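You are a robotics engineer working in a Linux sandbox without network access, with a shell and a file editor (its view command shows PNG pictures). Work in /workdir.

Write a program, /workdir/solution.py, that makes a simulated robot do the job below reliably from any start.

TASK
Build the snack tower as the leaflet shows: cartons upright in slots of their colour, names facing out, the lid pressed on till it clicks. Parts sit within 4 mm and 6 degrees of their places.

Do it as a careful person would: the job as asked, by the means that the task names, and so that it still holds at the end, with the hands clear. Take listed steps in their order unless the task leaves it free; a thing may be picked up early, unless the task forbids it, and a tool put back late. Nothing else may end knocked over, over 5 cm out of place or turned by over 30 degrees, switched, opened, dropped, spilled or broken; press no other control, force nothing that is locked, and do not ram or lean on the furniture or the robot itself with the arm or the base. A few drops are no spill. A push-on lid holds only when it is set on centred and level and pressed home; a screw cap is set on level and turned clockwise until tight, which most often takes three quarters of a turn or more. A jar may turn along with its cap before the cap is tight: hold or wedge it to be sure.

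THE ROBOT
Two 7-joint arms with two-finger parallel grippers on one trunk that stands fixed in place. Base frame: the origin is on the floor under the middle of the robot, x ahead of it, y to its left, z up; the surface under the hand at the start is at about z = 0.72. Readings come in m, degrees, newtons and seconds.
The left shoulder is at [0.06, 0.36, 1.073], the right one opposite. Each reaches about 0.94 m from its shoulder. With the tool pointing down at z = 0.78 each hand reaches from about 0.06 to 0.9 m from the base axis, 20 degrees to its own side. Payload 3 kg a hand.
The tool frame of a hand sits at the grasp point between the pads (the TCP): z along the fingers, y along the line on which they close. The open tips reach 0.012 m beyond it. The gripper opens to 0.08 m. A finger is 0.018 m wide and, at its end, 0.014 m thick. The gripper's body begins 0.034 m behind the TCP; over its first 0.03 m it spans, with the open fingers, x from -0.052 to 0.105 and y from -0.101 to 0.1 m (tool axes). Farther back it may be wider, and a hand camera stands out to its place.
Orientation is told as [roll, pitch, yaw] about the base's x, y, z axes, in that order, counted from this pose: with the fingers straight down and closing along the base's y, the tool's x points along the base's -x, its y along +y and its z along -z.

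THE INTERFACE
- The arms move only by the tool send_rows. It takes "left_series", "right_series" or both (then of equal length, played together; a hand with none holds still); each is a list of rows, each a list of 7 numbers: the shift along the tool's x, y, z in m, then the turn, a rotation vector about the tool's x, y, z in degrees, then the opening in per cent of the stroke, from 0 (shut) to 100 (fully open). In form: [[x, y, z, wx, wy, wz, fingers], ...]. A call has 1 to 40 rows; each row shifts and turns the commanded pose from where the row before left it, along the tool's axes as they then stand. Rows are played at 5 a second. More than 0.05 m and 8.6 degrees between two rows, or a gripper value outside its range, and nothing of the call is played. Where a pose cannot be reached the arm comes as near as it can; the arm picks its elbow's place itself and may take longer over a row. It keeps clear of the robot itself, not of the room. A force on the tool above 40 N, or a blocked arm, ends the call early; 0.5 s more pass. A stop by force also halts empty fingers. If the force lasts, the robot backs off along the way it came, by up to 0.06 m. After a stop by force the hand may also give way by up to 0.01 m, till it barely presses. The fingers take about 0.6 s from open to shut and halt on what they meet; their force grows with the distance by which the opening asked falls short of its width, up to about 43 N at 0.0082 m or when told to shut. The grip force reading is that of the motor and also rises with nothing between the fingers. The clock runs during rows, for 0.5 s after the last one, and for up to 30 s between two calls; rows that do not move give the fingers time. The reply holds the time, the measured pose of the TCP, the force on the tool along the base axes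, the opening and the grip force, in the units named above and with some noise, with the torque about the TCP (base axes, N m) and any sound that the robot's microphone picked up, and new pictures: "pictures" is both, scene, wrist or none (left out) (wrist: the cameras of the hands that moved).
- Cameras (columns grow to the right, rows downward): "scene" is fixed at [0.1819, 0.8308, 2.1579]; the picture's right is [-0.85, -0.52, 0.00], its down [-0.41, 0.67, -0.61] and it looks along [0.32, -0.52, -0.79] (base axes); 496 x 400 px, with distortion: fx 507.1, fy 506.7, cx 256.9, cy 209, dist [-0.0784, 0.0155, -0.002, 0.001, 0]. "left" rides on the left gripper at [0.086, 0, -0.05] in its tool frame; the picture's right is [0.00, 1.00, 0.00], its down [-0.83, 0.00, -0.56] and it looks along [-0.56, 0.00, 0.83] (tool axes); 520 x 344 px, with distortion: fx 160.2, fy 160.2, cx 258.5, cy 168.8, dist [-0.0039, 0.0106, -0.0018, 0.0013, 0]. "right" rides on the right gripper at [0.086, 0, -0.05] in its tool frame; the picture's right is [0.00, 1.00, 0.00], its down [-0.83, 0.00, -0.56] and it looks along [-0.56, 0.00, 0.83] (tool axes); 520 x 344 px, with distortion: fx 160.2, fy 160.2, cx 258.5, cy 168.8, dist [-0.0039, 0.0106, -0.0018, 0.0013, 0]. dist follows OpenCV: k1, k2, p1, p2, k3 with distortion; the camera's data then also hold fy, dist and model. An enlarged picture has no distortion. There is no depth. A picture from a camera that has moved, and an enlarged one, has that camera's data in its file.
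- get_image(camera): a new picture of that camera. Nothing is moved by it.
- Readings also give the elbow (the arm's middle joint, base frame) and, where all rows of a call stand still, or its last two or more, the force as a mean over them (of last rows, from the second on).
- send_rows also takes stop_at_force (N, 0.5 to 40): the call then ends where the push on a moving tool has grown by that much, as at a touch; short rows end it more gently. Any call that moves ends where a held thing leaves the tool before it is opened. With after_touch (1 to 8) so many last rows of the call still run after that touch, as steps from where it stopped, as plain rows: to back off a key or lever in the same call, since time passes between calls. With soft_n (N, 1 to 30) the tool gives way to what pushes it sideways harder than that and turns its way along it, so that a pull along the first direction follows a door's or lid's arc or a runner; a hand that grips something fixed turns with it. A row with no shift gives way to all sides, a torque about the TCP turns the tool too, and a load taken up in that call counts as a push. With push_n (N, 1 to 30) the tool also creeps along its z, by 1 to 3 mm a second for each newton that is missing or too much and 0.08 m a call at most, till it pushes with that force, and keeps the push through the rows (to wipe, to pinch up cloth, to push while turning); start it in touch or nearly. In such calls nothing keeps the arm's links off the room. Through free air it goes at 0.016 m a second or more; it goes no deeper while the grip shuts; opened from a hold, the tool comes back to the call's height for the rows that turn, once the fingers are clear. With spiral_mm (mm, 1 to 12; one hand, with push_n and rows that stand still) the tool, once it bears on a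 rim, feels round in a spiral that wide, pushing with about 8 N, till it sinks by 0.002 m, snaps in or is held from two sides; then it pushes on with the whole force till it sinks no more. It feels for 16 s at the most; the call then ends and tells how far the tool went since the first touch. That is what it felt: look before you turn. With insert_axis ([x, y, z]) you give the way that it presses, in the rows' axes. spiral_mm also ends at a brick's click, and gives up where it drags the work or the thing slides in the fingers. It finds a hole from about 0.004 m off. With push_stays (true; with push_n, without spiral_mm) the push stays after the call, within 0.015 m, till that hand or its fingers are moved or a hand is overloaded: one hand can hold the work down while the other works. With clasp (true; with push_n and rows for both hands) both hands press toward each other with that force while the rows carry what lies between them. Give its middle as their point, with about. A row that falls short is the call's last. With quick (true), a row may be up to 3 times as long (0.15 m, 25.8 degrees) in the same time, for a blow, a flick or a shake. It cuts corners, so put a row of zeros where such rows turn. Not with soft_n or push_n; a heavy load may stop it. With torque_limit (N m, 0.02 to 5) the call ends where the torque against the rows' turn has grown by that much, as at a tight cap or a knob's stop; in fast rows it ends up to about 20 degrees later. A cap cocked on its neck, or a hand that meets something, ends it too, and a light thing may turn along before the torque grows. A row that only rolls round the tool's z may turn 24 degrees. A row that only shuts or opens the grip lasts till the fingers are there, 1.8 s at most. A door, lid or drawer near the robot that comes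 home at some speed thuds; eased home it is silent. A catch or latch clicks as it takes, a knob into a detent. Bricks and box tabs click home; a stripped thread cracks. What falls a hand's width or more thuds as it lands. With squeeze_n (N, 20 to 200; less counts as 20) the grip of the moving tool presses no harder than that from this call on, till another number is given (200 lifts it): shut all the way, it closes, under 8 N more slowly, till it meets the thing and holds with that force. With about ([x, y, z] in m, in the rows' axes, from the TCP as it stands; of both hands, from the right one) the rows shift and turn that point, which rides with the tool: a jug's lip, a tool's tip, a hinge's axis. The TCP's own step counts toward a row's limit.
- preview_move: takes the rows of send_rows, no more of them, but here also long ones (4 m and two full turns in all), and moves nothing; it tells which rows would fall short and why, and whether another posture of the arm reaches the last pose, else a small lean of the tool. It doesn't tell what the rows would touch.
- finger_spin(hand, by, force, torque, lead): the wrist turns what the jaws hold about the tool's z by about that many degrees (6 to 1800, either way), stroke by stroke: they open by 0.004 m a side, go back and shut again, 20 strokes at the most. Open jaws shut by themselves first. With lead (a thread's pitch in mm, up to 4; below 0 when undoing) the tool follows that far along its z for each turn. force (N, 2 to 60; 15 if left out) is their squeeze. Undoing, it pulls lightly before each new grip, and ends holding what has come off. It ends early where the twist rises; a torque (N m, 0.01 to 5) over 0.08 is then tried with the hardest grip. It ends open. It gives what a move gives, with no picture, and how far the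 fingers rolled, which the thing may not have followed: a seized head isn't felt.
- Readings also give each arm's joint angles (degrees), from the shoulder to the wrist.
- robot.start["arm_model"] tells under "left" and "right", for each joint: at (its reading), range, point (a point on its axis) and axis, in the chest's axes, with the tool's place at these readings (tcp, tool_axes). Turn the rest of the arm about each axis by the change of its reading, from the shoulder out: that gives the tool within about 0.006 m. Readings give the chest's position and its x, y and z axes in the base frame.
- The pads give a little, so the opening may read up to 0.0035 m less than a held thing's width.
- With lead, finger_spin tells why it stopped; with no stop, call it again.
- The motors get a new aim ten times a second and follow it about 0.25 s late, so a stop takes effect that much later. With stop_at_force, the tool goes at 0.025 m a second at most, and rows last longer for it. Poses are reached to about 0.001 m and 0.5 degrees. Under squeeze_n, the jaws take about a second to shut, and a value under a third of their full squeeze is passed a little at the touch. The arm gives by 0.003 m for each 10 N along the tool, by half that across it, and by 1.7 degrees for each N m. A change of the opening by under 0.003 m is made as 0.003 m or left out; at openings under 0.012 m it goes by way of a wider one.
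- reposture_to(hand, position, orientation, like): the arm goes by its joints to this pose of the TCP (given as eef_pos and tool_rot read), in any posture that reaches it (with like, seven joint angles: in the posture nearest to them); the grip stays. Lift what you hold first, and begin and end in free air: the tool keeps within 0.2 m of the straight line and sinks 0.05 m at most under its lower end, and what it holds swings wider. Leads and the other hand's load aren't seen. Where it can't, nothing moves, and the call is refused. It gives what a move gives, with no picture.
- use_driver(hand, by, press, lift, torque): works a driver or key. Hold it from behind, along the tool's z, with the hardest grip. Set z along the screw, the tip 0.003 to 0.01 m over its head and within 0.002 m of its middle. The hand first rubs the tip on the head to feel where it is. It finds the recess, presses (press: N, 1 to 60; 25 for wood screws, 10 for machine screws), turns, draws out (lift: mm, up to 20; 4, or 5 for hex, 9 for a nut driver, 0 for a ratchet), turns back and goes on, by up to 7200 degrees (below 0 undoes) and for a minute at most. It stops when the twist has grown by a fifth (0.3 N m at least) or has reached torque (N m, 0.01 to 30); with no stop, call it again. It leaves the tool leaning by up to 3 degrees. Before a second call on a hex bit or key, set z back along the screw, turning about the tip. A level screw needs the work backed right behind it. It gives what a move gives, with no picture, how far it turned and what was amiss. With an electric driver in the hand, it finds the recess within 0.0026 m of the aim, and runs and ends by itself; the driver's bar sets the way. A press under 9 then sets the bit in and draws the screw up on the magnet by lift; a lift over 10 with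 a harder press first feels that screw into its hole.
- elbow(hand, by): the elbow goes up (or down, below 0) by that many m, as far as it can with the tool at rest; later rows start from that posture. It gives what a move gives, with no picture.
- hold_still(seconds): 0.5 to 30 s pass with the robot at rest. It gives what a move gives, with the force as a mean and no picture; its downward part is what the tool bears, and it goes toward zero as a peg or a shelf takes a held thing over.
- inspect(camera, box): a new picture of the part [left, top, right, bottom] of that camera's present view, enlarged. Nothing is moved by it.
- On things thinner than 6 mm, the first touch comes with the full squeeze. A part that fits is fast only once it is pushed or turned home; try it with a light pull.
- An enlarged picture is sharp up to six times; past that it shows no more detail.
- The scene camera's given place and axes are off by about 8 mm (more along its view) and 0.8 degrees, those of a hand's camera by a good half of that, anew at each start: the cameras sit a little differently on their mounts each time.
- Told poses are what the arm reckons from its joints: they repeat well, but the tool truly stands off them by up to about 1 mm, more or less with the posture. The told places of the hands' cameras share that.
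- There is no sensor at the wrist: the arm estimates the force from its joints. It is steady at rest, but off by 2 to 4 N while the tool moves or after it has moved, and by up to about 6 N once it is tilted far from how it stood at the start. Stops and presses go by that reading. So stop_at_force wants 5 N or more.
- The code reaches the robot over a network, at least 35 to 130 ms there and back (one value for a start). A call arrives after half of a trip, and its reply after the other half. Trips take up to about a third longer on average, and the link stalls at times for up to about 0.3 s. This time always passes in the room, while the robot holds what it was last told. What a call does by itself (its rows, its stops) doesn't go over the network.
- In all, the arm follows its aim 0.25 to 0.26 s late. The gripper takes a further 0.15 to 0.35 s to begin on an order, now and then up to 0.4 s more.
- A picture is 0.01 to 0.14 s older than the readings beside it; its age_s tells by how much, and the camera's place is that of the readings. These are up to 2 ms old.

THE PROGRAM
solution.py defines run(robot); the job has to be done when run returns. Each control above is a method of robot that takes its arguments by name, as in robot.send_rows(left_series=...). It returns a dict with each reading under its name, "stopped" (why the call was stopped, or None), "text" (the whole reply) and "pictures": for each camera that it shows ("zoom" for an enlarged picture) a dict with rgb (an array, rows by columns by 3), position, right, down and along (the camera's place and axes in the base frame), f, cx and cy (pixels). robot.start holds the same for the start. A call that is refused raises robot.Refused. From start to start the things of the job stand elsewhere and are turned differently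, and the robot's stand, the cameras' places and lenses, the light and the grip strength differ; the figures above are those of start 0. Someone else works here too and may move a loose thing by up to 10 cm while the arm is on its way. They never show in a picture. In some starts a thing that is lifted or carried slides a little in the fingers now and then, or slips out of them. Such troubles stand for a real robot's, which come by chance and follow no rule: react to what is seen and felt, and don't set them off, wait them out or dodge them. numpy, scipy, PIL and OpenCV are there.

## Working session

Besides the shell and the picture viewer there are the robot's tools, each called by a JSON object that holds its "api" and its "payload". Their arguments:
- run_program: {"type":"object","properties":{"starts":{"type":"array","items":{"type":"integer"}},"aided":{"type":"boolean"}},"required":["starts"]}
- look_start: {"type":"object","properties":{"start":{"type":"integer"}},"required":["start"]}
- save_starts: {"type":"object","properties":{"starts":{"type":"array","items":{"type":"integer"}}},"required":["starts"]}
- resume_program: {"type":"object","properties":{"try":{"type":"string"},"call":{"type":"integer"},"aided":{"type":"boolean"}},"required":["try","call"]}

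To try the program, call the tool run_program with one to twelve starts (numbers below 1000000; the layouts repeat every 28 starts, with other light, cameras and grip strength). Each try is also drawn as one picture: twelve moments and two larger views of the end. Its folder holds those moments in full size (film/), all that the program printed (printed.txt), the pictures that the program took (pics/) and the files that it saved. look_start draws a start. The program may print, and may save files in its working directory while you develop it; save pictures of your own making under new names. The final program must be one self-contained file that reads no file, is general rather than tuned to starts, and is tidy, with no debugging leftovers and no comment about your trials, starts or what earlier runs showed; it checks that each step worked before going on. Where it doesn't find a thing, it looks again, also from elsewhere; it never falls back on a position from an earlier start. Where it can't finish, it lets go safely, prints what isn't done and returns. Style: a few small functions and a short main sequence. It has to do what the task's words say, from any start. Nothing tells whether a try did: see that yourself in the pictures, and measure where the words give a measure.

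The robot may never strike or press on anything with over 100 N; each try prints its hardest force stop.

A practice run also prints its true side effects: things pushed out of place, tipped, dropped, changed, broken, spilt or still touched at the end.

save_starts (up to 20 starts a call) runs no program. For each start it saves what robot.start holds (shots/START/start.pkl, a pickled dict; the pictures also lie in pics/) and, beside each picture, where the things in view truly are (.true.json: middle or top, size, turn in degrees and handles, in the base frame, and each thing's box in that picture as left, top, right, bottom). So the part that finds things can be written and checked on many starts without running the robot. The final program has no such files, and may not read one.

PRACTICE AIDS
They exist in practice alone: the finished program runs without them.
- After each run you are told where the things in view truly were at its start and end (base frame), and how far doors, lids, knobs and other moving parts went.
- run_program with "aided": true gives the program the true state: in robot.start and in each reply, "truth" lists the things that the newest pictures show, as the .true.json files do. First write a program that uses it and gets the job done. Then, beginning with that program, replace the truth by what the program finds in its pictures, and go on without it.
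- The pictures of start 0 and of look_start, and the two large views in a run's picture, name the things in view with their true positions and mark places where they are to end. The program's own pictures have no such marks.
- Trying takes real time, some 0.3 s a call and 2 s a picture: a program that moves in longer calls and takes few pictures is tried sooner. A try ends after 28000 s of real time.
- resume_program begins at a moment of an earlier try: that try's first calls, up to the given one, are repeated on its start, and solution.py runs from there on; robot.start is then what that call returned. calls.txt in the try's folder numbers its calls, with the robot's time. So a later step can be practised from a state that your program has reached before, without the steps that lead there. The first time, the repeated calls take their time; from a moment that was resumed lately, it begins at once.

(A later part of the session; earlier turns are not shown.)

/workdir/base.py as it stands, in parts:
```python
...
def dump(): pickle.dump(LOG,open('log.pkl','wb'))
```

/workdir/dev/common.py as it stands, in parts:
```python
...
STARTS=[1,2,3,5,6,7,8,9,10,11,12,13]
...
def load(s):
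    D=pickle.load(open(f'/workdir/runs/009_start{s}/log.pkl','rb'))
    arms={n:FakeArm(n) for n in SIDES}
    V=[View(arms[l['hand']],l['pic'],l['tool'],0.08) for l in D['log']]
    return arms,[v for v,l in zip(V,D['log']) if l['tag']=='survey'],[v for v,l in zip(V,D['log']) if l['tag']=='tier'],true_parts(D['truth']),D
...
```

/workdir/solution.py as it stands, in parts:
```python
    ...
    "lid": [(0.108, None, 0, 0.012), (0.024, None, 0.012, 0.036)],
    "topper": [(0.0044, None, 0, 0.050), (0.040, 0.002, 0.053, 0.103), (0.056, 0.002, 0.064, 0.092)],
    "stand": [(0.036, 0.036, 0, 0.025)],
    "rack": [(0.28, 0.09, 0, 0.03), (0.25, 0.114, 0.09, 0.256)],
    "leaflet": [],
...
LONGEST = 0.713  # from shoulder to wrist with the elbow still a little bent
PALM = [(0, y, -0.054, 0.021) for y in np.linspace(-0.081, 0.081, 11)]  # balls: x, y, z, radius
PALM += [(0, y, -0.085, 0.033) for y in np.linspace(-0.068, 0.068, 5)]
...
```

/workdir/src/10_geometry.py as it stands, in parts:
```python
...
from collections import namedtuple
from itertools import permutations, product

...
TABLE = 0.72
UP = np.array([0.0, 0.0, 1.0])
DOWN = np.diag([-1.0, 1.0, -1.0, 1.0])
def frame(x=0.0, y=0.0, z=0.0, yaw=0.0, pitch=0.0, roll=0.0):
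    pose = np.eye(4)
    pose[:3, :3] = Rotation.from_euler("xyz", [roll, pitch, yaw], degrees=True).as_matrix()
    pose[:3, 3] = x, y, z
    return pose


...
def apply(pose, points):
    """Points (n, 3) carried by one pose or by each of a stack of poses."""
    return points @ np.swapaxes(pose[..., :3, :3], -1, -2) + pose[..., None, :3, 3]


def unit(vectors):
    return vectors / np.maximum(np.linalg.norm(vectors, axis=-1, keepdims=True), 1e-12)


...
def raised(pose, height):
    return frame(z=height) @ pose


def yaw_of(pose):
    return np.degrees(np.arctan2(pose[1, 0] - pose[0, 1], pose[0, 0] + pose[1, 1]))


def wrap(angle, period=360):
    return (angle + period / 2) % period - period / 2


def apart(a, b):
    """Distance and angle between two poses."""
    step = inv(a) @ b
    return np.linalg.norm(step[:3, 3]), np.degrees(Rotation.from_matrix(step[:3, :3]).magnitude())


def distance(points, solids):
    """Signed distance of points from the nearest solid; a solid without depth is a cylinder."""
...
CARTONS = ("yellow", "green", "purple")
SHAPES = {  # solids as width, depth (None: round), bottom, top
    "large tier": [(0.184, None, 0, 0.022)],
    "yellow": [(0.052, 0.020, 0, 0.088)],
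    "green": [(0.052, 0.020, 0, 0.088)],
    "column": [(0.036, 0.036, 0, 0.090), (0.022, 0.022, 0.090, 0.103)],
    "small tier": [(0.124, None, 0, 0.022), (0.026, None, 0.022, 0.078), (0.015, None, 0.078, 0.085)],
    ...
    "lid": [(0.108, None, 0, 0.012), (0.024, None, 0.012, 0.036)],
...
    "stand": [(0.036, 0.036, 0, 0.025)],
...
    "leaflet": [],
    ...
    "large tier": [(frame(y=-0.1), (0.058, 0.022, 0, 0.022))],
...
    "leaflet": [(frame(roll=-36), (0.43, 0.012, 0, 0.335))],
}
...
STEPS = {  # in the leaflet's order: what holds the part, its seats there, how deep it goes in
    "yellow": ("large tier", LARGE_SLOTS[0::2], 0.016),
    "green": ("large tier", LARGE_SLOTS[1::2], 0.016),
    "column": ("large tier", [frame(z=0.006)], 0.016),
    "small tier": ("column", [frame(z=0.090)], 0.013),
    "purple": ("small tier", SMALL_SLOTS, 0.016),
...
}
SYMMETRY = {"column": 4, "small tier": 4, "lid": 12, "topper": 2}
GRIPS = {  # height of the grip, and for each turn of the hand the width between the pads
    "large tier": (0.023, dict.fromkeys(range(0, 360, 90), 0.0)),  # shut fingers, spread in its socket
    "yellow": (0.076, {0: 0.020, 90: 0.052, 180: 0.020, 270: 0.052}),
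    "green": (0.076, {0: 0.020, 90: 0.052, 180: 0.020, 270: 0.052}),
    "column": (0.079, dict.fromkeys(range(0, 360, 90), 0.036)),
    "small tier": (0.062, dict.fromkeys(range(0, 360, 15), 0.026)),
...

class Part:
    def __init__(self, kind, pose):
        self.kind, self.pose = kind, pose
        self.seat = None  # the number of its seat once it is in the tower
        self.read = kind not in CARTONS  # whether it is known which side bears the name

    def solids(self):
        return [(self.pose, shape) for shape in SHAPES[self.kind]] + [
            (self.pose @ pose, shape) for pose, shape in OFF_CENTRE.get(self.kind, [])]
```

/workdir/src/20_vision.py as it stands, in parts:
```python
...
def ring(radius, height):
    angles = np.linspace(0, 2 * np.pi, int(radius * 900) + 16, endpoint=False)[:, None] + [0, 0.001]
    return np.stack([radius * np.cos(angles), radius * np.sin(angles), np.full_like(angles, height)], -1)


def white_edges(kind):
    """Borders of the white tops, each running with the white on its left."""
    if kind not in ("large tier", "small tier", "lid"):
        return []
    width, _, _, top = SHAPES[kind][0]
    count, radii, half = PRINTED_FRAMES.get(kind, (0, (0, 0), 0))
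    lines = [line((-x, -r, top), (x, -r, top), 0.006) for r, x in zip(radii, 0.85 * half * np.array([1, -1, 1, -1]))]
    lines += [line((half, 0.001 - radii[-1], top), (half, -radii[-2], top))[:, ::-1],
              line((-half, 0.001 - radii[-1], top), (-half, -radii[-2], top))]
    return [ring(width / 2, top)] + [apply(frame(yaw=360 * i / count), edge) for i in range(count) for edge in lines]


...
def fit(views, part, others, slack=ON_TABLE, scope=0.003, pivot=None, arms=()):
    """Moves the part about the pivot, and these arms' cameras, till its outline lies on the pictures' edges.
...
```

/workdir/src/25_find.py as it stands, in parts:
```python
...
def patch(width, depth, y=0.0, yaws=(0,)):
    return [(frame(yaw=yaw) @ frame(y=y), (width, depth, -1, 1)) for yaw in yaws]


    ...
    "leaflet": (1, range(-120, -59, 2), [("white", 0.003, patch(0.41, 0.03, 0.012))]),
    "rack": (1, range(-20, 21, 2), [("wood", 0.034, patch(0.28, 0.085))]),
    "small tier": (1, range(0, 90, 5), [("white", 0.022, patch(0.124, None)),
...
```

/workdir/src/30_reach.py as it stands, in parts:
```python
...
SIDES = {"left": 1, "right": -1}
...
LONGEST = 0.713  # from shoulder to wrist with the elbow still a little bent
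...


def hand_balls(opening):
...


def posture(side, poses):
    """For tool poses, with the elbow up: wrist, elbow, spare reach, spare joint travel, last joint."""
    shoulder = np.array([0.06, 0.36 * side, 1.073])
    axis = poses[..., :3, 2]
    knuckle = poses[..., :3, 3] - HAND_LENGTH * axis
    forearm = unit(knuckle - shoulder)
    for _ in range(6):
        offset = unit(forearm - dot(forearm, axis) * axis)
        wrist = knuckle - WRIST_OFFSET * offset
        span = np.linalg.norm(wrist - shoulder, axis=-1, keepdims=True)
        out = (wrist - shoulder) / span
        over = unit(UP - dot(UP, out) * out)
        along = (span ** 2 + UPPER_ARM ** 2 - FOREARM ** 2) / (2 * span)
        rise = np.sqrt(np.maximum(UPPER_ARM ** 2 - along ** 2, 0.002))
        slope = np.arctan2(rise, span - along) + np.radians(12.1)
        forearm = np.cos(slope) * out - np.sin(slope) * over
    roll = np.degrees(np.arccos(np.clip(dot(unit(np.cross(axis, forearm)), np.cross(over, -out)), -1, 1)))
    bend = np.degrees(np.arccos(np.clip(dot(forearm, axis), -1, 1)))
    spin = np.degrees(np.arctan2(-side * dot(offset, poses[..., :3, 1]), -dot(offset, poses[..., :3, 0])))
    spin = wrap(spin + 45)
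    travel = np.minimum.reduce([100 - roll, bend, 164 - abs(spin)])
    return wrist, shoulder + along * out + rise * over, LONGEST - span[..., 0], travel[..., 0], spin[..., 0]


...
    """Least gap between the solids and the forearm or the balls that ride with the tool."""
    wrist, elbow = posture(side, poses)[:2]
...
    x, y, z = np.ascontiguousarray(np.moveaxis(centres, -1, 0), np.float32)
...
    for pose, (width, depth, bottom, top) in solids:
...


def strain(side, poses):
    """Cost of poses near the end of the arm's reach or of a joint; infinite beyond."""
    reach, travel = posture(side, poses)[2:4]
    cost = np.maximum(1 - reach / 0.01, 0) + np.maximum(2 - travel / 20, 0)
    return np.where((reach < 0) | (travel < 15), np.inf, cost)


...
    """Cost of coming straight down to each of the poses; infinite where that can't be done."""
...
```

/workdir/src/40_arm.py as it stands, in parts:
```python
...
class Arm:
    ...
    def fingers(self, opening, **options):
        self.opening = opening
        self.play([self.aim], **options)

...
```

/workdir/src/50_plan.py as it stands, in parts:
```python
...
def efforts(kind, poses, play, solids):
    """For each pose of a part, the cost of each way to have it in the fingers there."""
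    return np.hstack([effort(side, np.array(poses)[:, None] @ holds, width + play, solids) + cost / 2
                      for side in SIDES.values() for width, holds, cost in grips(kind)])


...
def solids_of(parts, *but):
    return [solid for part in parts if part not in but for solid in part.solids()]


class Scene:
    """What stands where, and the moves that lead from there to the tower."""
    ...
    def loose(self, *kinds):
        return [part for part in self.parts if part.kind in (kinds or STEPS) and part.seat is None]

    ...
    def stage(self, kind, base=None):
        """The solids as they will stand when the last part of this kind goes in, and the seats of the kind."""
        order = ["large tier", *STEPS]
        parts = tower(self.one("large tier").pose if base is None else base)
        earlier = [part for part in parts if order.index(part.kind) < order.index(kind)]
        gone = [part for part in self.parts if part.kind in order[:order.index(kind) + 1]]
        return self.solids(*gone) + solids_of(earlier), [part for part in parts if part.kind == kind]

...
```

View /workdir/v/a.png

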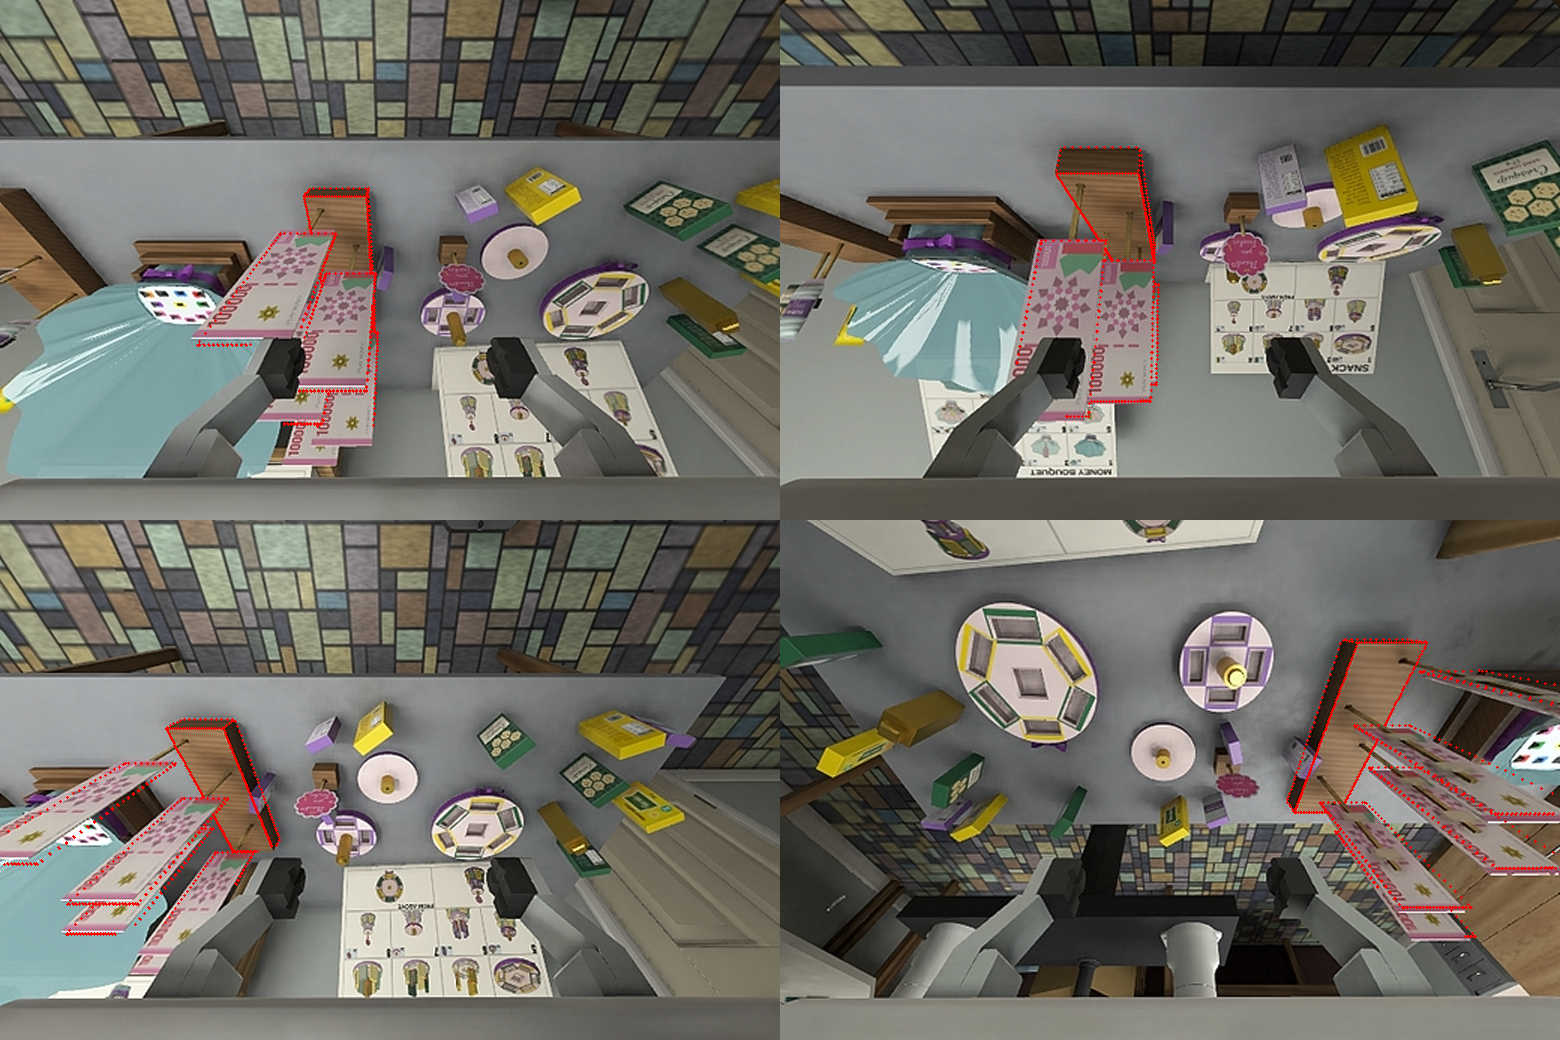

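```bash
cd /workdir && python3 - <<'E'
s=open('src/30_reach.py').read()
a=s.index('PALM = [');b=s.index('def posture')
s=s[:a]+'''HAND = np.array([  # balls that fill the hand: x, y, z, radius
    *product((-0.006, 0.006), np.linspace(-0.088, 0.088, 14), [-0.0475], [0.0135]),
    *product([0], np.linspace(-0.083, 0.083, 10), (-0.07, -0.096), [0.021]),
    *product([0], (-0.03, 0, 0.03), [-0.092], [0.031]),
    *product([-0.039], (-0.004, 0.004), (-0.056, -0.07), [0.014]),
    *product((0.088, 0.098), [0], (-0.06, -0.069), [0.0135]),
    *[(x, 0, 0.44 * x - 0.105, 0.009) for x in (0.04, 0.052, 0.064, 0.076)],
    *[(0.03 * np.cos(a), 0.03 * np.sin(a), -0.124, 0.016) for a in np.arange(8) * np.pi / 4],
    *product([0], [0], (-0.15, -0.18, -0.21, -0.25), [0.047]),
    *product([0], (0.05, 0.07), [-0.133], [0.023]), *product([0], (-0.06, -0.08), [-0.12], [0.011])])
FINGER = [(x, y, z, r) for x in (-0.003, 0.003) for y, z, r in (
    (0.007, 0.005, 0.007), (0.009, -0.004, 0.0085), (0.014, -0.015, 0.0095), (0.018, -0.026, 0.0095))]


def hand_balls(opening):
    return np.vstack([HAND, [(x, side * (y + opening / 2), z, r) for x, y, z, r in FINGER for side in (-1, 1)]])


'''+s[b:]
a=s.index('def clearance');b=s.index('def strain')
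s=s[:a]+'''def clearance(side, poses, balls, solids, enough=0.03):
    """Least gap between the solids and the forearm or the balls that ride with the tool."""
    wrist, elbow = posture(side, poses)[:2]
    across = 0.045 * unit(np.cross(poses[:, :3, 2], elbow - wrist))
    forearm = [wrist + across, wrist - across] + [wrist + t * (elbow - wrist) for t in (0.2, 0.4, 0.6)]
    centres = np.concatenate([apply(poses, balls[:, :3]), np.stack(forearm, 1)], 1)
    radii = np.broadcast_to(np.r_[balls[:, 3], 0.055, 0.055, 0.08, 0.07, 0.07], centres.shape[:2])
    x, y, z = np.float32(np.moveaxis(centres, -1, 0), order="C")
    reach = np.float32(radii + enough)
    lowest, gaps = z - reach, np.full(radii.shape, enough)
    for pose, (width, depth, bottom, top) in solids:
        spread = np.hypot(width, depth or 0) / 2
        slant = np.hypot(*pose[:2, 2])
        near = lowest < pose[2, 3] + top + slant * spread
        near &= (x - pose[0, 3]) ** 2 + (y - pose[1, 3]) ** 2 < (reach + spread + slant * top) ** 2
        if near.any():
            gap = distance(centres[near], [(pose, (width, depth, bottom, top))]) - radii[near]
            gaps[near] = np.minimum(gaps[near], gap)
    return gaps.min(1)


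'''+s[b:]
a=s.index('def effort')
s=s[:a]+'''def effort(side, poses, opening, solids):
    """Cost of coming straight down to each of the poses; infinite where that can't be done."""
    cost = np.maximum(strain(side, poses), strain(side, raised(poses, 0.09)))
    gap = np.zeros(cost.shape)
    gap[np.isfinite(cost)] = 0.014
    for height in (0, 0.025, 0.06):
        open_ = gap > 0.0015
        gap[open_] = np.minimum(gap[open_], clearance(side, raised(poses[open_], height), hand_balls(opening), solids, 0.014))
    return cost + np.where(gap > 0.0015, 3 * (1 - gap / 0.014) ** 2, np.inf)


'''
s=s.replace("np.float32(np.moveaxis(centres, -1, 0), order=\"C\")","np.ascontiguousarray(np.moveaxis(centres, -1, 0), np.float32)")
open('src/30_reach.py','w').write(s)
s=open('src/10_geometry.py').read()
s=s.replace('''"rack": [(0.28, 0.09, 0, 0.03), (0.25, 0.114, 0.09, 0.256)],''','''"rack": [(0.28, 0.085, 0, 0.034)],''')
s=s.replace('''    "leaflet": [(frame(roll''','''    "rack": [(frame(0.06 * i - 0.004, 0.0225 if i % 2 else -0.0225), shape) for i in range(-2, 3)
             for shape in ((0.008, 0.008, 0, 0.1), (0.007, 0.068, 0.098, 0.254))],
    "topper": [(frame(z=0.078, roll=90), (0.062, None, -0.001, 0.001))],
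    "leaflet": [(frame(roll''')
s=s.replace('''"topper": [(0.0044, None, 0, 0.050), (0.040, 0.002, 0.053, 0.103), (0.056, 0.002, 0.064, 0.092)],''','''"topper": [(0.0044, None, 0, 0.050)],''')
open('src/10_geometry.py','w').write(s)
s=open('src/20_vision.py').read()
s=s.replace('SHAPES[kind][:1 if kind == "topper" else None]','SHAPES[kind]');open('src/20_vision.py','w').write(s)
s=open('src/25_find.py').read()
s=s.replace('("wood", 0.03, patch(0.28, 0.09))','("wood", 0.034, patch(0.28, 0.085))');open('src/25_find.py','w').write(s)
E
cat > dev/mkworlds.py <<'E'
exec(open('/workdir/dev/common.py').read())
M=pickle.load(open('dev/mounts.pkl','rb'));W=pickle.load(open('dev/worlds.pkl','rb'))
for s in STARTS:
    arms,S,C,P,D=load(s)
    for n in arms: arms[n].mount=M[s][n]
    r=Part('rack',dict(W[s])['rack']);sh=fit(S+C,r,solids_of(P),scope=.005);t=dict(W[s])['topper']
    print(s,round(sh,2),((r.pose-t)[:2,3]*1000).round(1),round(yaw_of(r.pose),1))
    W[s]=[(k,r.pose if k=='rack' else p) for k,p in W[s] if k!='stand']+[('stand',frame(*t[:2,3],TABLE))]
pickle.dump(W,open('dev/worlds.pkl','wb'))
E
export OMP_NUM_THREADS=1 OPENBLAS_NUM_THREADS=1; python3 dev/mkworlds.py
cat > dev/t_rough.py <<'E'
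exec(open('/workdir/dev/common.py').read())
W=pickle.load(open('dev/worlds.pkl','rb'))
def search(p,S,skews,tilts,shifts,hs):
    w,d,_,top=SHAPES[p.kind][0];best=(np.inf,)
    for base in(0,90):
      for sk in skews:
        a=np.radians(base+sk);width=w*abs(np.sin(a))+d*abs(np.cos(a))
        opts=[(f,t,x,h) for f in(0,180) for t in tilts for x in(shifts if base==0 else [0]) for h in hs]
        H=np.array([frame(x=x,z=top-h,yaw=base+sk+f,pitch=t)@DOWN for f,t,x,h in opts])
        for side in(1,-1):
            c=effort(side,p.pose@H,width+PICK_PLAY,S)+[(t/22)**2/2+(sk/20)**2+abs(x)*30 for f,t,x,h in opts]
            if c.min()<best[0]:
                i=c.argmin();best=(round(c.min(),1),side,base,sk,*opts[i],'gap',(clearance(side,(p.pose@H)[i:i+1],hand_balls(width+PICK_PLAY),S)*1000).round(1))
    return best
for s in STARTS:
    sc=Scene([Part(k,p) for k,p in W[s]]);S=sc.stage('purple')[0]
    for p in sc.loose('purple'):
        t=time.time();e=efforts('purple',[p.pose],PICK_PLAY,S).min();t=time.time()-t
        if e>2.5: print(s,'%.1f %.2fs'%(e,t),'| tilt+shift',*search(p,S,[0],range(-60,61,5),[-.01,0,.01],[.011]),'| skew',*search(p,S,range(-30,31,10),range(-60,61,10),[-.01,0,.01],[.011]))
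E
python3 dev/t_rough.py
```

```text
1 0.87 [  39.9 -177.5] 0.1
2 0.8 [  38.7 -177. ] 0.1
3 0.71 [  39.1 -176.2] 0.2
5 0.94 [  38.9 -175.5] 0.0
6 0.82 [  38.9 -175.9] -0.0
7 0.77 [  39.4 -177.9] -0.3
8 0.91 [  40.2 -176.4] 0.0
9 0.83 [  38.2 -175.6] 0.0
10 0.9 [  38.9 -176.9] -0.0
11 0.85 [  39.  -176.5] 0.0
12 0.72 [  37.  -175.2] -0.0
13 0.84 [  38.2 -177. ] -0.1
1 inf 0.01s | tilt+shift inf | skew 5.3 -1 90 30 180 20 0 0.011 gap [2.2]
1 inf 0.01s | tilt+shift 2.7 -1 90 0 0 -5 0 0.011 gap [4.1] | skew 1.1 -1 90 -10 0 0 0 0.011 gap [14.]
2 inf 0.01s | tilt+shift inf | skew 3.7 1 0 20 0 -30 0.01 0.011 gap [5.2]
5 inf 0.01s | tilt+shift inf | skew 2.5 -1 90 -20 0 20 0 0.011 gap [9.]
8 inf 0.01s | tilt+shift inf | skew 3.5 -1 90 10 0 40 0 0.011 gap [3.8]
9 inf 0.01s | tilt+shift inf | skew 2.7 -1 0 -10 180 0 0.01 0.011 gap [4.2]
```

```bash
cd /workdir && python3 - <<'E'
s=open('src/30_reach.py').read()
a=s.index('FINGER = [');b=s.index('def posture')
s=s[:a]+'''FINGERS = np.array([(x, side * y, z, r) for x in (-0.003, 0.003) for side in (-1, 1) for y, z, r in (
    (0.007, 0.005, 0.007), (0.009, -0.004, 0.0085), (0.014, -0.015, 0.0095), (0.018, -0.026, 0.0095))])


def hand_balls(opening):
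    spread = np.r_[np.zeros(len(HAND)), np.sign(FINGERS[:, 1]) / 2][:, None] * [0, 1, 0, 0]
    return np.vstack([HAND, FINGERS]) + np.multiply.outer(opening, spread)


'''+s[b:]
s=s.replace("    shoulder = np.array([0.06, 0.36 * side, 1.073])\n","    side = np.asarray(side)[..., None]\n    shoulder = [0.06, 0, 1.073] + side * [0, 0.36, 0]\n")
s=s.replace("apply(poses, balls[:, :3]), np.stack","apply(poses, balls[..., :3]), np.stack")
s=s.replace("np.broadcast_to(np.r_[balls[:, 3], 0.055, 0.055, 0.08, 0.07, 0.07], centres.shape[:2])","np.broadcast_to(np.r_[balls.reshape(-1, *balls.shape[-2:])[0, :, 3], FOREARM_RADII], centres.shape[:2])")
s=s.replace("HAND = np.array([","FOREARM_RADII = 0.055, 0.055, 0.08, 0.07, 0.07\nHAND = np.array([")
a=s.index('def effort')
s=s[:a]+'''def efforts(grips, places, play, solids):
    """For each place of a part and each grip, the cost of coming straight down to it, or infinity."""
    poses = np.array(places)[:, None] @ grips.hold
    sides, widths = [np.broadcast_to(values, poses.shape[:2]) for values in (grips.side, grips.width)]
    cost = np.maximum(strain(sides, poses), strain(sides, raised(poses, 0.09))) + grips.cost / 2
    gap = np.where(np.isfinite(cost), 0.014, 0)
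    for height in (0, 0.025, 0.06):
        free = gap > 0.0015
        if free.any():
            balls = hand_balls(widths[free] + play)
            gap[free] = np.minimum(gap[free], clearance(sides[free], raised(poses[free], height), balls, solids, 0.014))
    return cost + np.where(gap > 0.0015, 4 * (1 - gap / 0.014) ** 2, np.inf)


'''
open('src/30_reach.py','w').write(s)
s=open('src/10_geometry.py').read()
a=s.index('GRIPS = {');b=s.index('class Part')
s=s[:a]+'''GRIPS = {  # height of the grip, width between the pads for each turn of the hand, greatest tilt
    "large tier": (0.023, dict.fromkeys(range(0, 360, 90), 0.0), 20),  # shut fingers in its socket
    "yellow": (0.076, {0: 0.020, 90: 0.052, 180: 0.020, 270: 0.052}, 40),
    "green": (0.076, {0: 0.020, 90: 0.052, 180: 0.020, 270: 0.052}, 40),
    "column": (0.079, dict.fromkeys(range(0, 360, 90), 0.036), 40),
    "small tier": (0.062, dict.fromkeys(range(0, 360, 15), 0.026), 30),
    "purple": (0.059, {0: 0.016, 90: 0.038, 180: 0.016, 270: 0.038}, 40),
    "lid": (0.029, dict.fromkeys(range(0, 360, 15), 0.024), 30),
    "topper": (0.090, {0: 0.002, 180: 0.002}, 40),
}


'''+s[b:]
s=s.replace('"lid": 12,','"lid": 8,').replace("from itertools","from functools import cache\nfrom itertools")
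open('src/10_geometry.py','w').write(s)
E
cat > src/50_plan.py <<'E'
# ---------------------------------------------------------------- planning

PICK_PLAY, RELEASE_PLAY = 0.011, 0.006  # how much wider than the part the fingers open
DETOUR = 5.0  # the cost of setting a part down on the way
ORDER = ["large tier", *STEPS]
TIER_RIM = np.vstack([ring(0.092, 0.01)[::2, 0], [(x, -0.111, 0.01) for x in np.linspace(-0.028, 0.028, 5)]])
Move = namedtuple("Move", "cost part grip end seat", defaults=[None] * 4)
NO_MOVE = Move(np.inf)


def grip_table(rows):
    return np.rec.array([(side, *row) for side in SIDES.values() for row in rows],
                        [("side", int), ("hold", float, (4, 4)), ("width", float), ("cost", float)])


@cache
def grips(kind):
    """Ways to hold a standing part squarely: the arm's side, the tool's pose in the part's frame, ..."""
    height, widths, most = GRIPS[kind]
    return grip_table([(frame(z=height, yaw=turn, pitch=tilt) @ DOWN, width, (tilt / 22) ** 2)
                       for turn, width in widths.items() for tilt in range(-most, most + 1, 10)])


@cache
def skew_grips(kind):
    """Ways to take a box by its corners: good for lifting it out of a tight place, not for putting it in."""
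    width, depth, _, _ = SHAPES[kind][0]
    return grip_table([(frame(x=shift, z=GRIPS[kind][0], yaw=turn + skew, pitch=tilt) @ DOWN,
                        abs(frame(yaw=turn + skew)[:2, 1]) @ [width, depth],
                        2 + (tilt / 35) ** 2 + (skew / 20) ** 2 + 60 * abs(shift))
                       for turn, skew, tilt in product(range(0, 360, 90), range(-30, 31, 5), range(-55, 56, 5))
                       for shift in ((0,) if turn % 180 or width == depth else (-0.01, 0, 0.01))])


def best_move(part, ends, solids, seat=None, extra=0, skew=False):
    """The cheapest way to bring the part to one of the end poses."""
    ways = (skew_grips if skew else grips)(part.kind)
    take = efforts(ways, [part.pose], PICK_PLAY, solids)[0]
    best = np.argsort(take)[:max(np.isfinite(take).sum(), 1)][:16 if skew else 120]
    costs = take[best] + efforts(ways[best], ends, RELEASE_PLAY, solids) + np.reshape(extra, (-1, 1))
    end, way = np.unravel_index(costs.argmin(), costs.shape)
    return Move(costs.min(), part, ways[best[way]], ends[end], seat)


def cheapest(moves):
    return min(moves, key=lambda move: move.cost, default=NO_MOVE)


def alike(kind, pose):
    """The poses in which a part fills a seat equally well."""
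    count = SYMMETRY.get(kind, 1)
    return [pose @ frame(yaw=360 * i / count) for i in range(count)]


def tower(base):
    """The parts of the finished tower on a large tier at this pose."""
    parts = [Part("large tier", base)]
    for kind, (holder, seats, _) in STEPS.items():
        under = next(part for part in parts if part.kind == holder)
        parts += [Part(kind, under.pose @ seat) for seat in seats]
    return parts


def solids_of(parts, *but):
    return [solid for part in parts if part not in but for solid in part.solids()]


class Scene:
    """What stands where, and the moves that lead from there to the tower."""

    def __init__(self, parts):
        self.parts = parts
        self.ground = cv2.convexHull(np.float32([part.pose[:2, 3] for part in parts if part.kind in ORDER]))

    def solids(self, *but):
        return solids_of(self.parts, *but) + [(frame(), (4, 4, 0, TABLE))]

    def one(self, kind):
        return next(part for part in self.parts if part.kind == kind)

    def loose(self, kinds=STEPS):
        return [part for part in self.parts if part.kind in kinds and part.seat is None]

    def built(self):
        return [part for part in self.parts if part.seat is not None or part.kind == "large tier"]

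    def open_seats(self, kind):
        holder, seats, _ = STEPS[kind]
        taken = [part.seat for part in self.parts if part.kind == kind]
        return {i: self.one(holder).pose @ seat for i, seat in enumerate(seats) if i not in taken}

    def outlook(self, kind, base, *but):
        """The solids as they will stand when this kind's time comes, and each grip's cost at each of its seats."""
        earlier, plan = ORDER[:ORDER.index(kind)], tower(base)
        solids = (self.solids(*but, *[part for part in self.parts if part.kind in [*earlier, kind]])
                  + solids_of(part for part in plan if part.kind in earlier))
        seats = [part for part in plan if part.kind == kind]
        return solids, np.array([efforts(grips(kind), alike(kind, seat.pose), RELEASE_PLAY,
                                         solids + solids_of(seats, seat)).min(0) for seat in seats])

    def onward(self, kind, poses, base):
        """For each pose of a loose part, the cost of going from there into each seat when its time comes."""
        solids, give = self.outlook(kind, base)
        return (efforts(grips(kind), poses, PICK_PLAY, solids)[:, None] + give).min(-1)

    def free_places(self, part, keep_clear):
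        """A few poses among the parts on the table with room for this one and the fingers."""
        cells = AREA[::5, ::5].reshape(-1, 3)
        cells = cells[[cv2.pointPolygonTest(self.ground, tuple(cell[:2]), True) > -0.01 for cell in cells]]
        room = distance(cells + 0.015 * UP, solids_of(self.parts, part) + keep_clear) - SHAPES[part.kind][0][0] / 2
        worth = np.minimum(room, 0.05) - 0.05 * np.linalg.norm(cells - part.pose[:3, 3], axis=1)
        spots = []
        for i in np.argsort(-worth):
            if room[i] > 0.012 and len(spots) < 8 and all(np.linalg.norm(cells[i] - s) > 0.05 for s in spots):
                spots.append(cells[i])
        return [frame(*spot, yaw) for spot in spots for yaw in range(0, 360, 30 if part.kind in CARTONS else 120)]

    def aside(self, part, seat=None, base=None, keep_clear=()):
        """The move to a free place from which the part can later go into the seat, or into any."""
        base = self.one("large tier").pose if base is None else base
        ends = self.free_places(part, [(base, (0.24, None, 0, 1)), *keep_clear])
        if not ends or part.kind == "topper":
            return NO_MOVE
        later = np.minimum(self.onward(part.kind, ends, base), 2 * DETOUR)
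        later = later.mean(1) / 2 if seat is None else later[:, seat]
        return cheapest(best_move(part, ends, self.solids(part), None, later, skew)
                        for skew in {False, part.kind in (*CARTONS, "column")})

    def unblock(self, part):
        """The move that sets aside one of the neighbours which make the part hard to take."""
        near = [other for other in self.loose() if other is not part and apart(other.pose, part.pose)[0] < 0.16]
        ways = grips(part.kind)
        now = efforts(ways, [part.pose], PICK_PLAY, self.solids(part))
        guilty = [other for other in near
                  if (efforts(ways, [part.pose], PICK_PLAY, self.solids(part, other)) < now - DETOUR).any()]
        return cheapest(self.aside(other, keep_clear=[(part.pose, (0.2, None, 0, 1))]) for other in guilty or near)

    def next_move(self, kind):
        """The move to make now for this step: into a seat if it can be, else one that prepares it."""
        parts, seats = self.loose([kind]), self.open_seats(kind)
        direct = {(part, i): best_move(part, alike(kind, seat), self.solids(part), i)
                  for part in parts for i, seat in seats.items()}
        pairs = min((list(zip(order, seats)) for order in permutations(parts)),
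                    key=lambda pairs: sum(min(direct[pair].cost, DETOUR + 2) for pair in pairs))
        move = cheapest(direct[pair] for pair in pairs)
        if move.cost > DETOUR:
            detour = cheapest(self.aside(part, i) for part, i in pairs)
            if detour.cost > DETOUR:
                other = cheapest(map(self.unblock, parts))
                detour = cheapest([detour, other._replace(cost=other.cost + DETOUR)])
            move = move if move.cost < detour.cost + DETOUR / 2 else detour
        return move

    def rescue(self, kind):
        """The move for a part of a later step that the growing tower would shut in, if there is one."""
        base = self.one("large tier").pose
        for part in self.loose(ORDER[ORDER.index(kind) + 1:]):
            if apart(part.pose, base)[0] < 0.22:
                now, later = [efforts(grips(part.kind), [part.pose], PICK_PLAY, solids).min()
                              for solids in (self.solids(part), self.outlook(part.kind, base, *self.loose())[0])]
                if later > max(now + 1, DETOUR - 1) and (move := self.aside(part)).cost < 2 * DETOUR:
                    return move
        return None

    def hardship(self, base, bound=np.inf):
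        """The cost of the hardest seat of a tower on a large tier at this pose."""
        worst = 0
        for kind in ("green", "purple", "topper", "yellow", "column"):
            solids, give = self.outlook(kind, base, *self.loose())
            if kind == "topper":
                give = (give + efforts(grips(kind), [self.one(kind).pose], PICK_PLAY, solids)) / 2
            worst = max(worst, 2 * give.min(1).max())
            if worst >= bound:
                break
        return worst

    def tier_move(self):
        """The slide of the large tier that brings all seats in reach, if one is needed, and what is in its way."""
        tier = self.one("large tier")
        best, in_way, options = Move(self.hardship(tier.pose)), [], []
        for x, y, turn in product(np.arange(-6, 1) * 0.015, np.arange(-2, 3) * 0.02, range(-60, 61, 20)):
            cost = 2.5 + np.hypot(x, y) / 0.05 + abs(turn) / 60
            if cost < best.cost:
                path = np.array([frame(t * x, t * y) @ tier.pose @ frame(yaw=t * turn) for t in (0.35, 0.7, 1)])
                hit = [part for part in self.parts if part is not tier and apart(part.pose, path[-1])[0] < 0.36
                       and distance(apply(path, TIER_RIM), part.solids()).min() < 0.006]
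                if all(part.kind in ORDER[:-1] for part in hit):
                    options.append((cost + 2 * len(hit), path[-1], hit))
        for cost, end, hit in sorted(options, key=lambda option: option[0]):
            if cost + 0.5 < best.cost and (cost := cost + self.hardship(end, best.cost - cost)) < best.cost:
                move = best_move(tier, [end], self.solids(tier, *hit))
                if cost + move.cost / 2 < best.cost:
                    best, in_way = move._replace(cost=cost + move.cost / 2), hit
        return best, in_way


E
cat > dev/plan_test.py <<'E'
exec(open('/workdir/dev/common.py').read())
W=pickle.load(open('dev/worlds.pkl','rb'))
def say(m):
    t=np.degrees(np.arccos(-m.grip.hold[2,2]));sk=wrap(yaw_of(m.grip.hold@DOWN),90) if m.part.kind in CARTONS else 0
    return '%s%s%s:%s%.0f%s/%.1f'%(m.part.kind[0],'>' if m.seat is not None else '-ASIDE',m.seat if m.seat is not None else '','l' if m.grip.side>0 else 'r',t,'s%.0f'%sk if abs(sk)>3 else '',m.cost)
def sim(parts):
    t=time.time();sc=Scene(parts);o=[];tier=sc.one('large tier')
    m,hit=sc.tier_move()
    o.append('x%.3f y%.3f yaw%.0f now %.1f'%(*tier.pose[:2,3],yaw_of(tier.pose),sc.hardship(tier.pose)))
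    if m.part:
        o.append('DRAG %s %.0f c%.1f then %.1f'%(((m.end-tier.pose)[:2,3]*1000).round(),wrap(yaw_of(m.end)-yaw_of(tier.pose)),m.cost,sc.hardship(m.end)))
        for p in hit:
            a=sc.aside(p,None,m.end,keep_clear=tier.solids())
            if a.cost==np.inf: o.append('FAIL hit');break
            p.pose=a.end;o.append(say(a))
        tier.pose=m.end
    o.append('(%.0fs)'%(time.time()-t))
    for k in STEPS:
        for n in range(12):
            if not sc.open_seats(k): break
            m=sc.rescue(k)
            if m: o.append('RESCUE')
            m=m or sc.next_move(k)
            if m.cost==np.inf: return o+['FAIL',k]
            m.part.pose,m.part.seat=m.end,m.seat
            if m.seat is None or m.cost>2.5: o.append(say(m))
        else: return o+['FAIL LOOP',k]
    return o+['(%.0fs)'%(time.time()-t)]
if __name__=='__main__':
  for s in map(int,sys.argv[1:]):
    print(s,*sim([Part(k,p) for k,p in W[s]]),flush=True)
E
export OMP_NUM_THREADS=1 OPENBLAS_NUM_THREADS=1; python3 dev/plan_test.py 1 2 3 5 6 7 > /tmp/a.txt 2>&1 & python3 dev/plan_test.py 8 9 10 11 12 13 > /tmp/b.txt 2>&1; wait; cat /tmp/a.txt /tmp/b.txt
```

```text
1 x0.805 y-0.020 yaw-90 now inf DRAG [-75.  20.] -40 c7.2 then 1.5 (6s) c>0:l30/3.5 p-ASIDE:r5s-15/3.8 p-ASIDE:r20s30/8.6 p>2:r10/4.4 (9s)
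2 x0.755 y0.080 yaw-90 now 2.0 (0s) p-ASIDE:l25s25/6.1 (1s)
3 x0.755 y-0.094 yaw-3 now 1.5 (0s) g-ASIDE:l30/3.1 p-ASIDE:r10/2.6 (2s)
5 x0.705 y-0.020 yaw-90 now 1.5 (0s) p-ASIDE:r10/0.9 p-ASIDE:r25s-20/4.9 (4s)
6 x0.767 y-0.003 yaw90 now 6.0 DRAG [-30. -40.] 0 c5.3 then 1.5 (2s) p>1:r10/2.9 p-ASIDE:r10/1.3 (3s)
7 x0.705 y-0.070 yaw-90 now 1.1 (0s) p>3:l10/3.6 (3s)
8 x0.807 y-0.102 yaw-92 now inf DRAG [-45. -20.] 0 c5.3 then 1.5 (4s) p-ASIDE:r0/0.8 p-ASIDE:r35s10/5.6 (6s)
9 x0.805 y0.030 yaw-90 now inf DRAG [-75.   0.] 0 c8.3 then 1.5 c-ASIDE:l0/0.0 (6s) p>1:r20/2.7 p-ASIDE:r10s15/6.1 (9s)
10 x0.753 y-0.070 yaw-9 now 1.9 (0s) p>3:r10/3.9 p-ASIDE:r10/1.4 (1s)
11 x0.755 y0.030 yaw-90 now 6.9 DRAG [-30.   0.] 0 c4.8 then 1.5 (2s) p>0:r0/3.4 p-ASIDE:l10/0.9 (5s)
12 x0.741 y0.010 yaw-84 now 3.3 (0s) (2s)
13 x0.746 y-0.011 yaw-89 now 6.7 DRAG [-15. -20.] 0 c4.7 then 1.5 (2s) p-ASIDE:l10/1.0 (6s)
```

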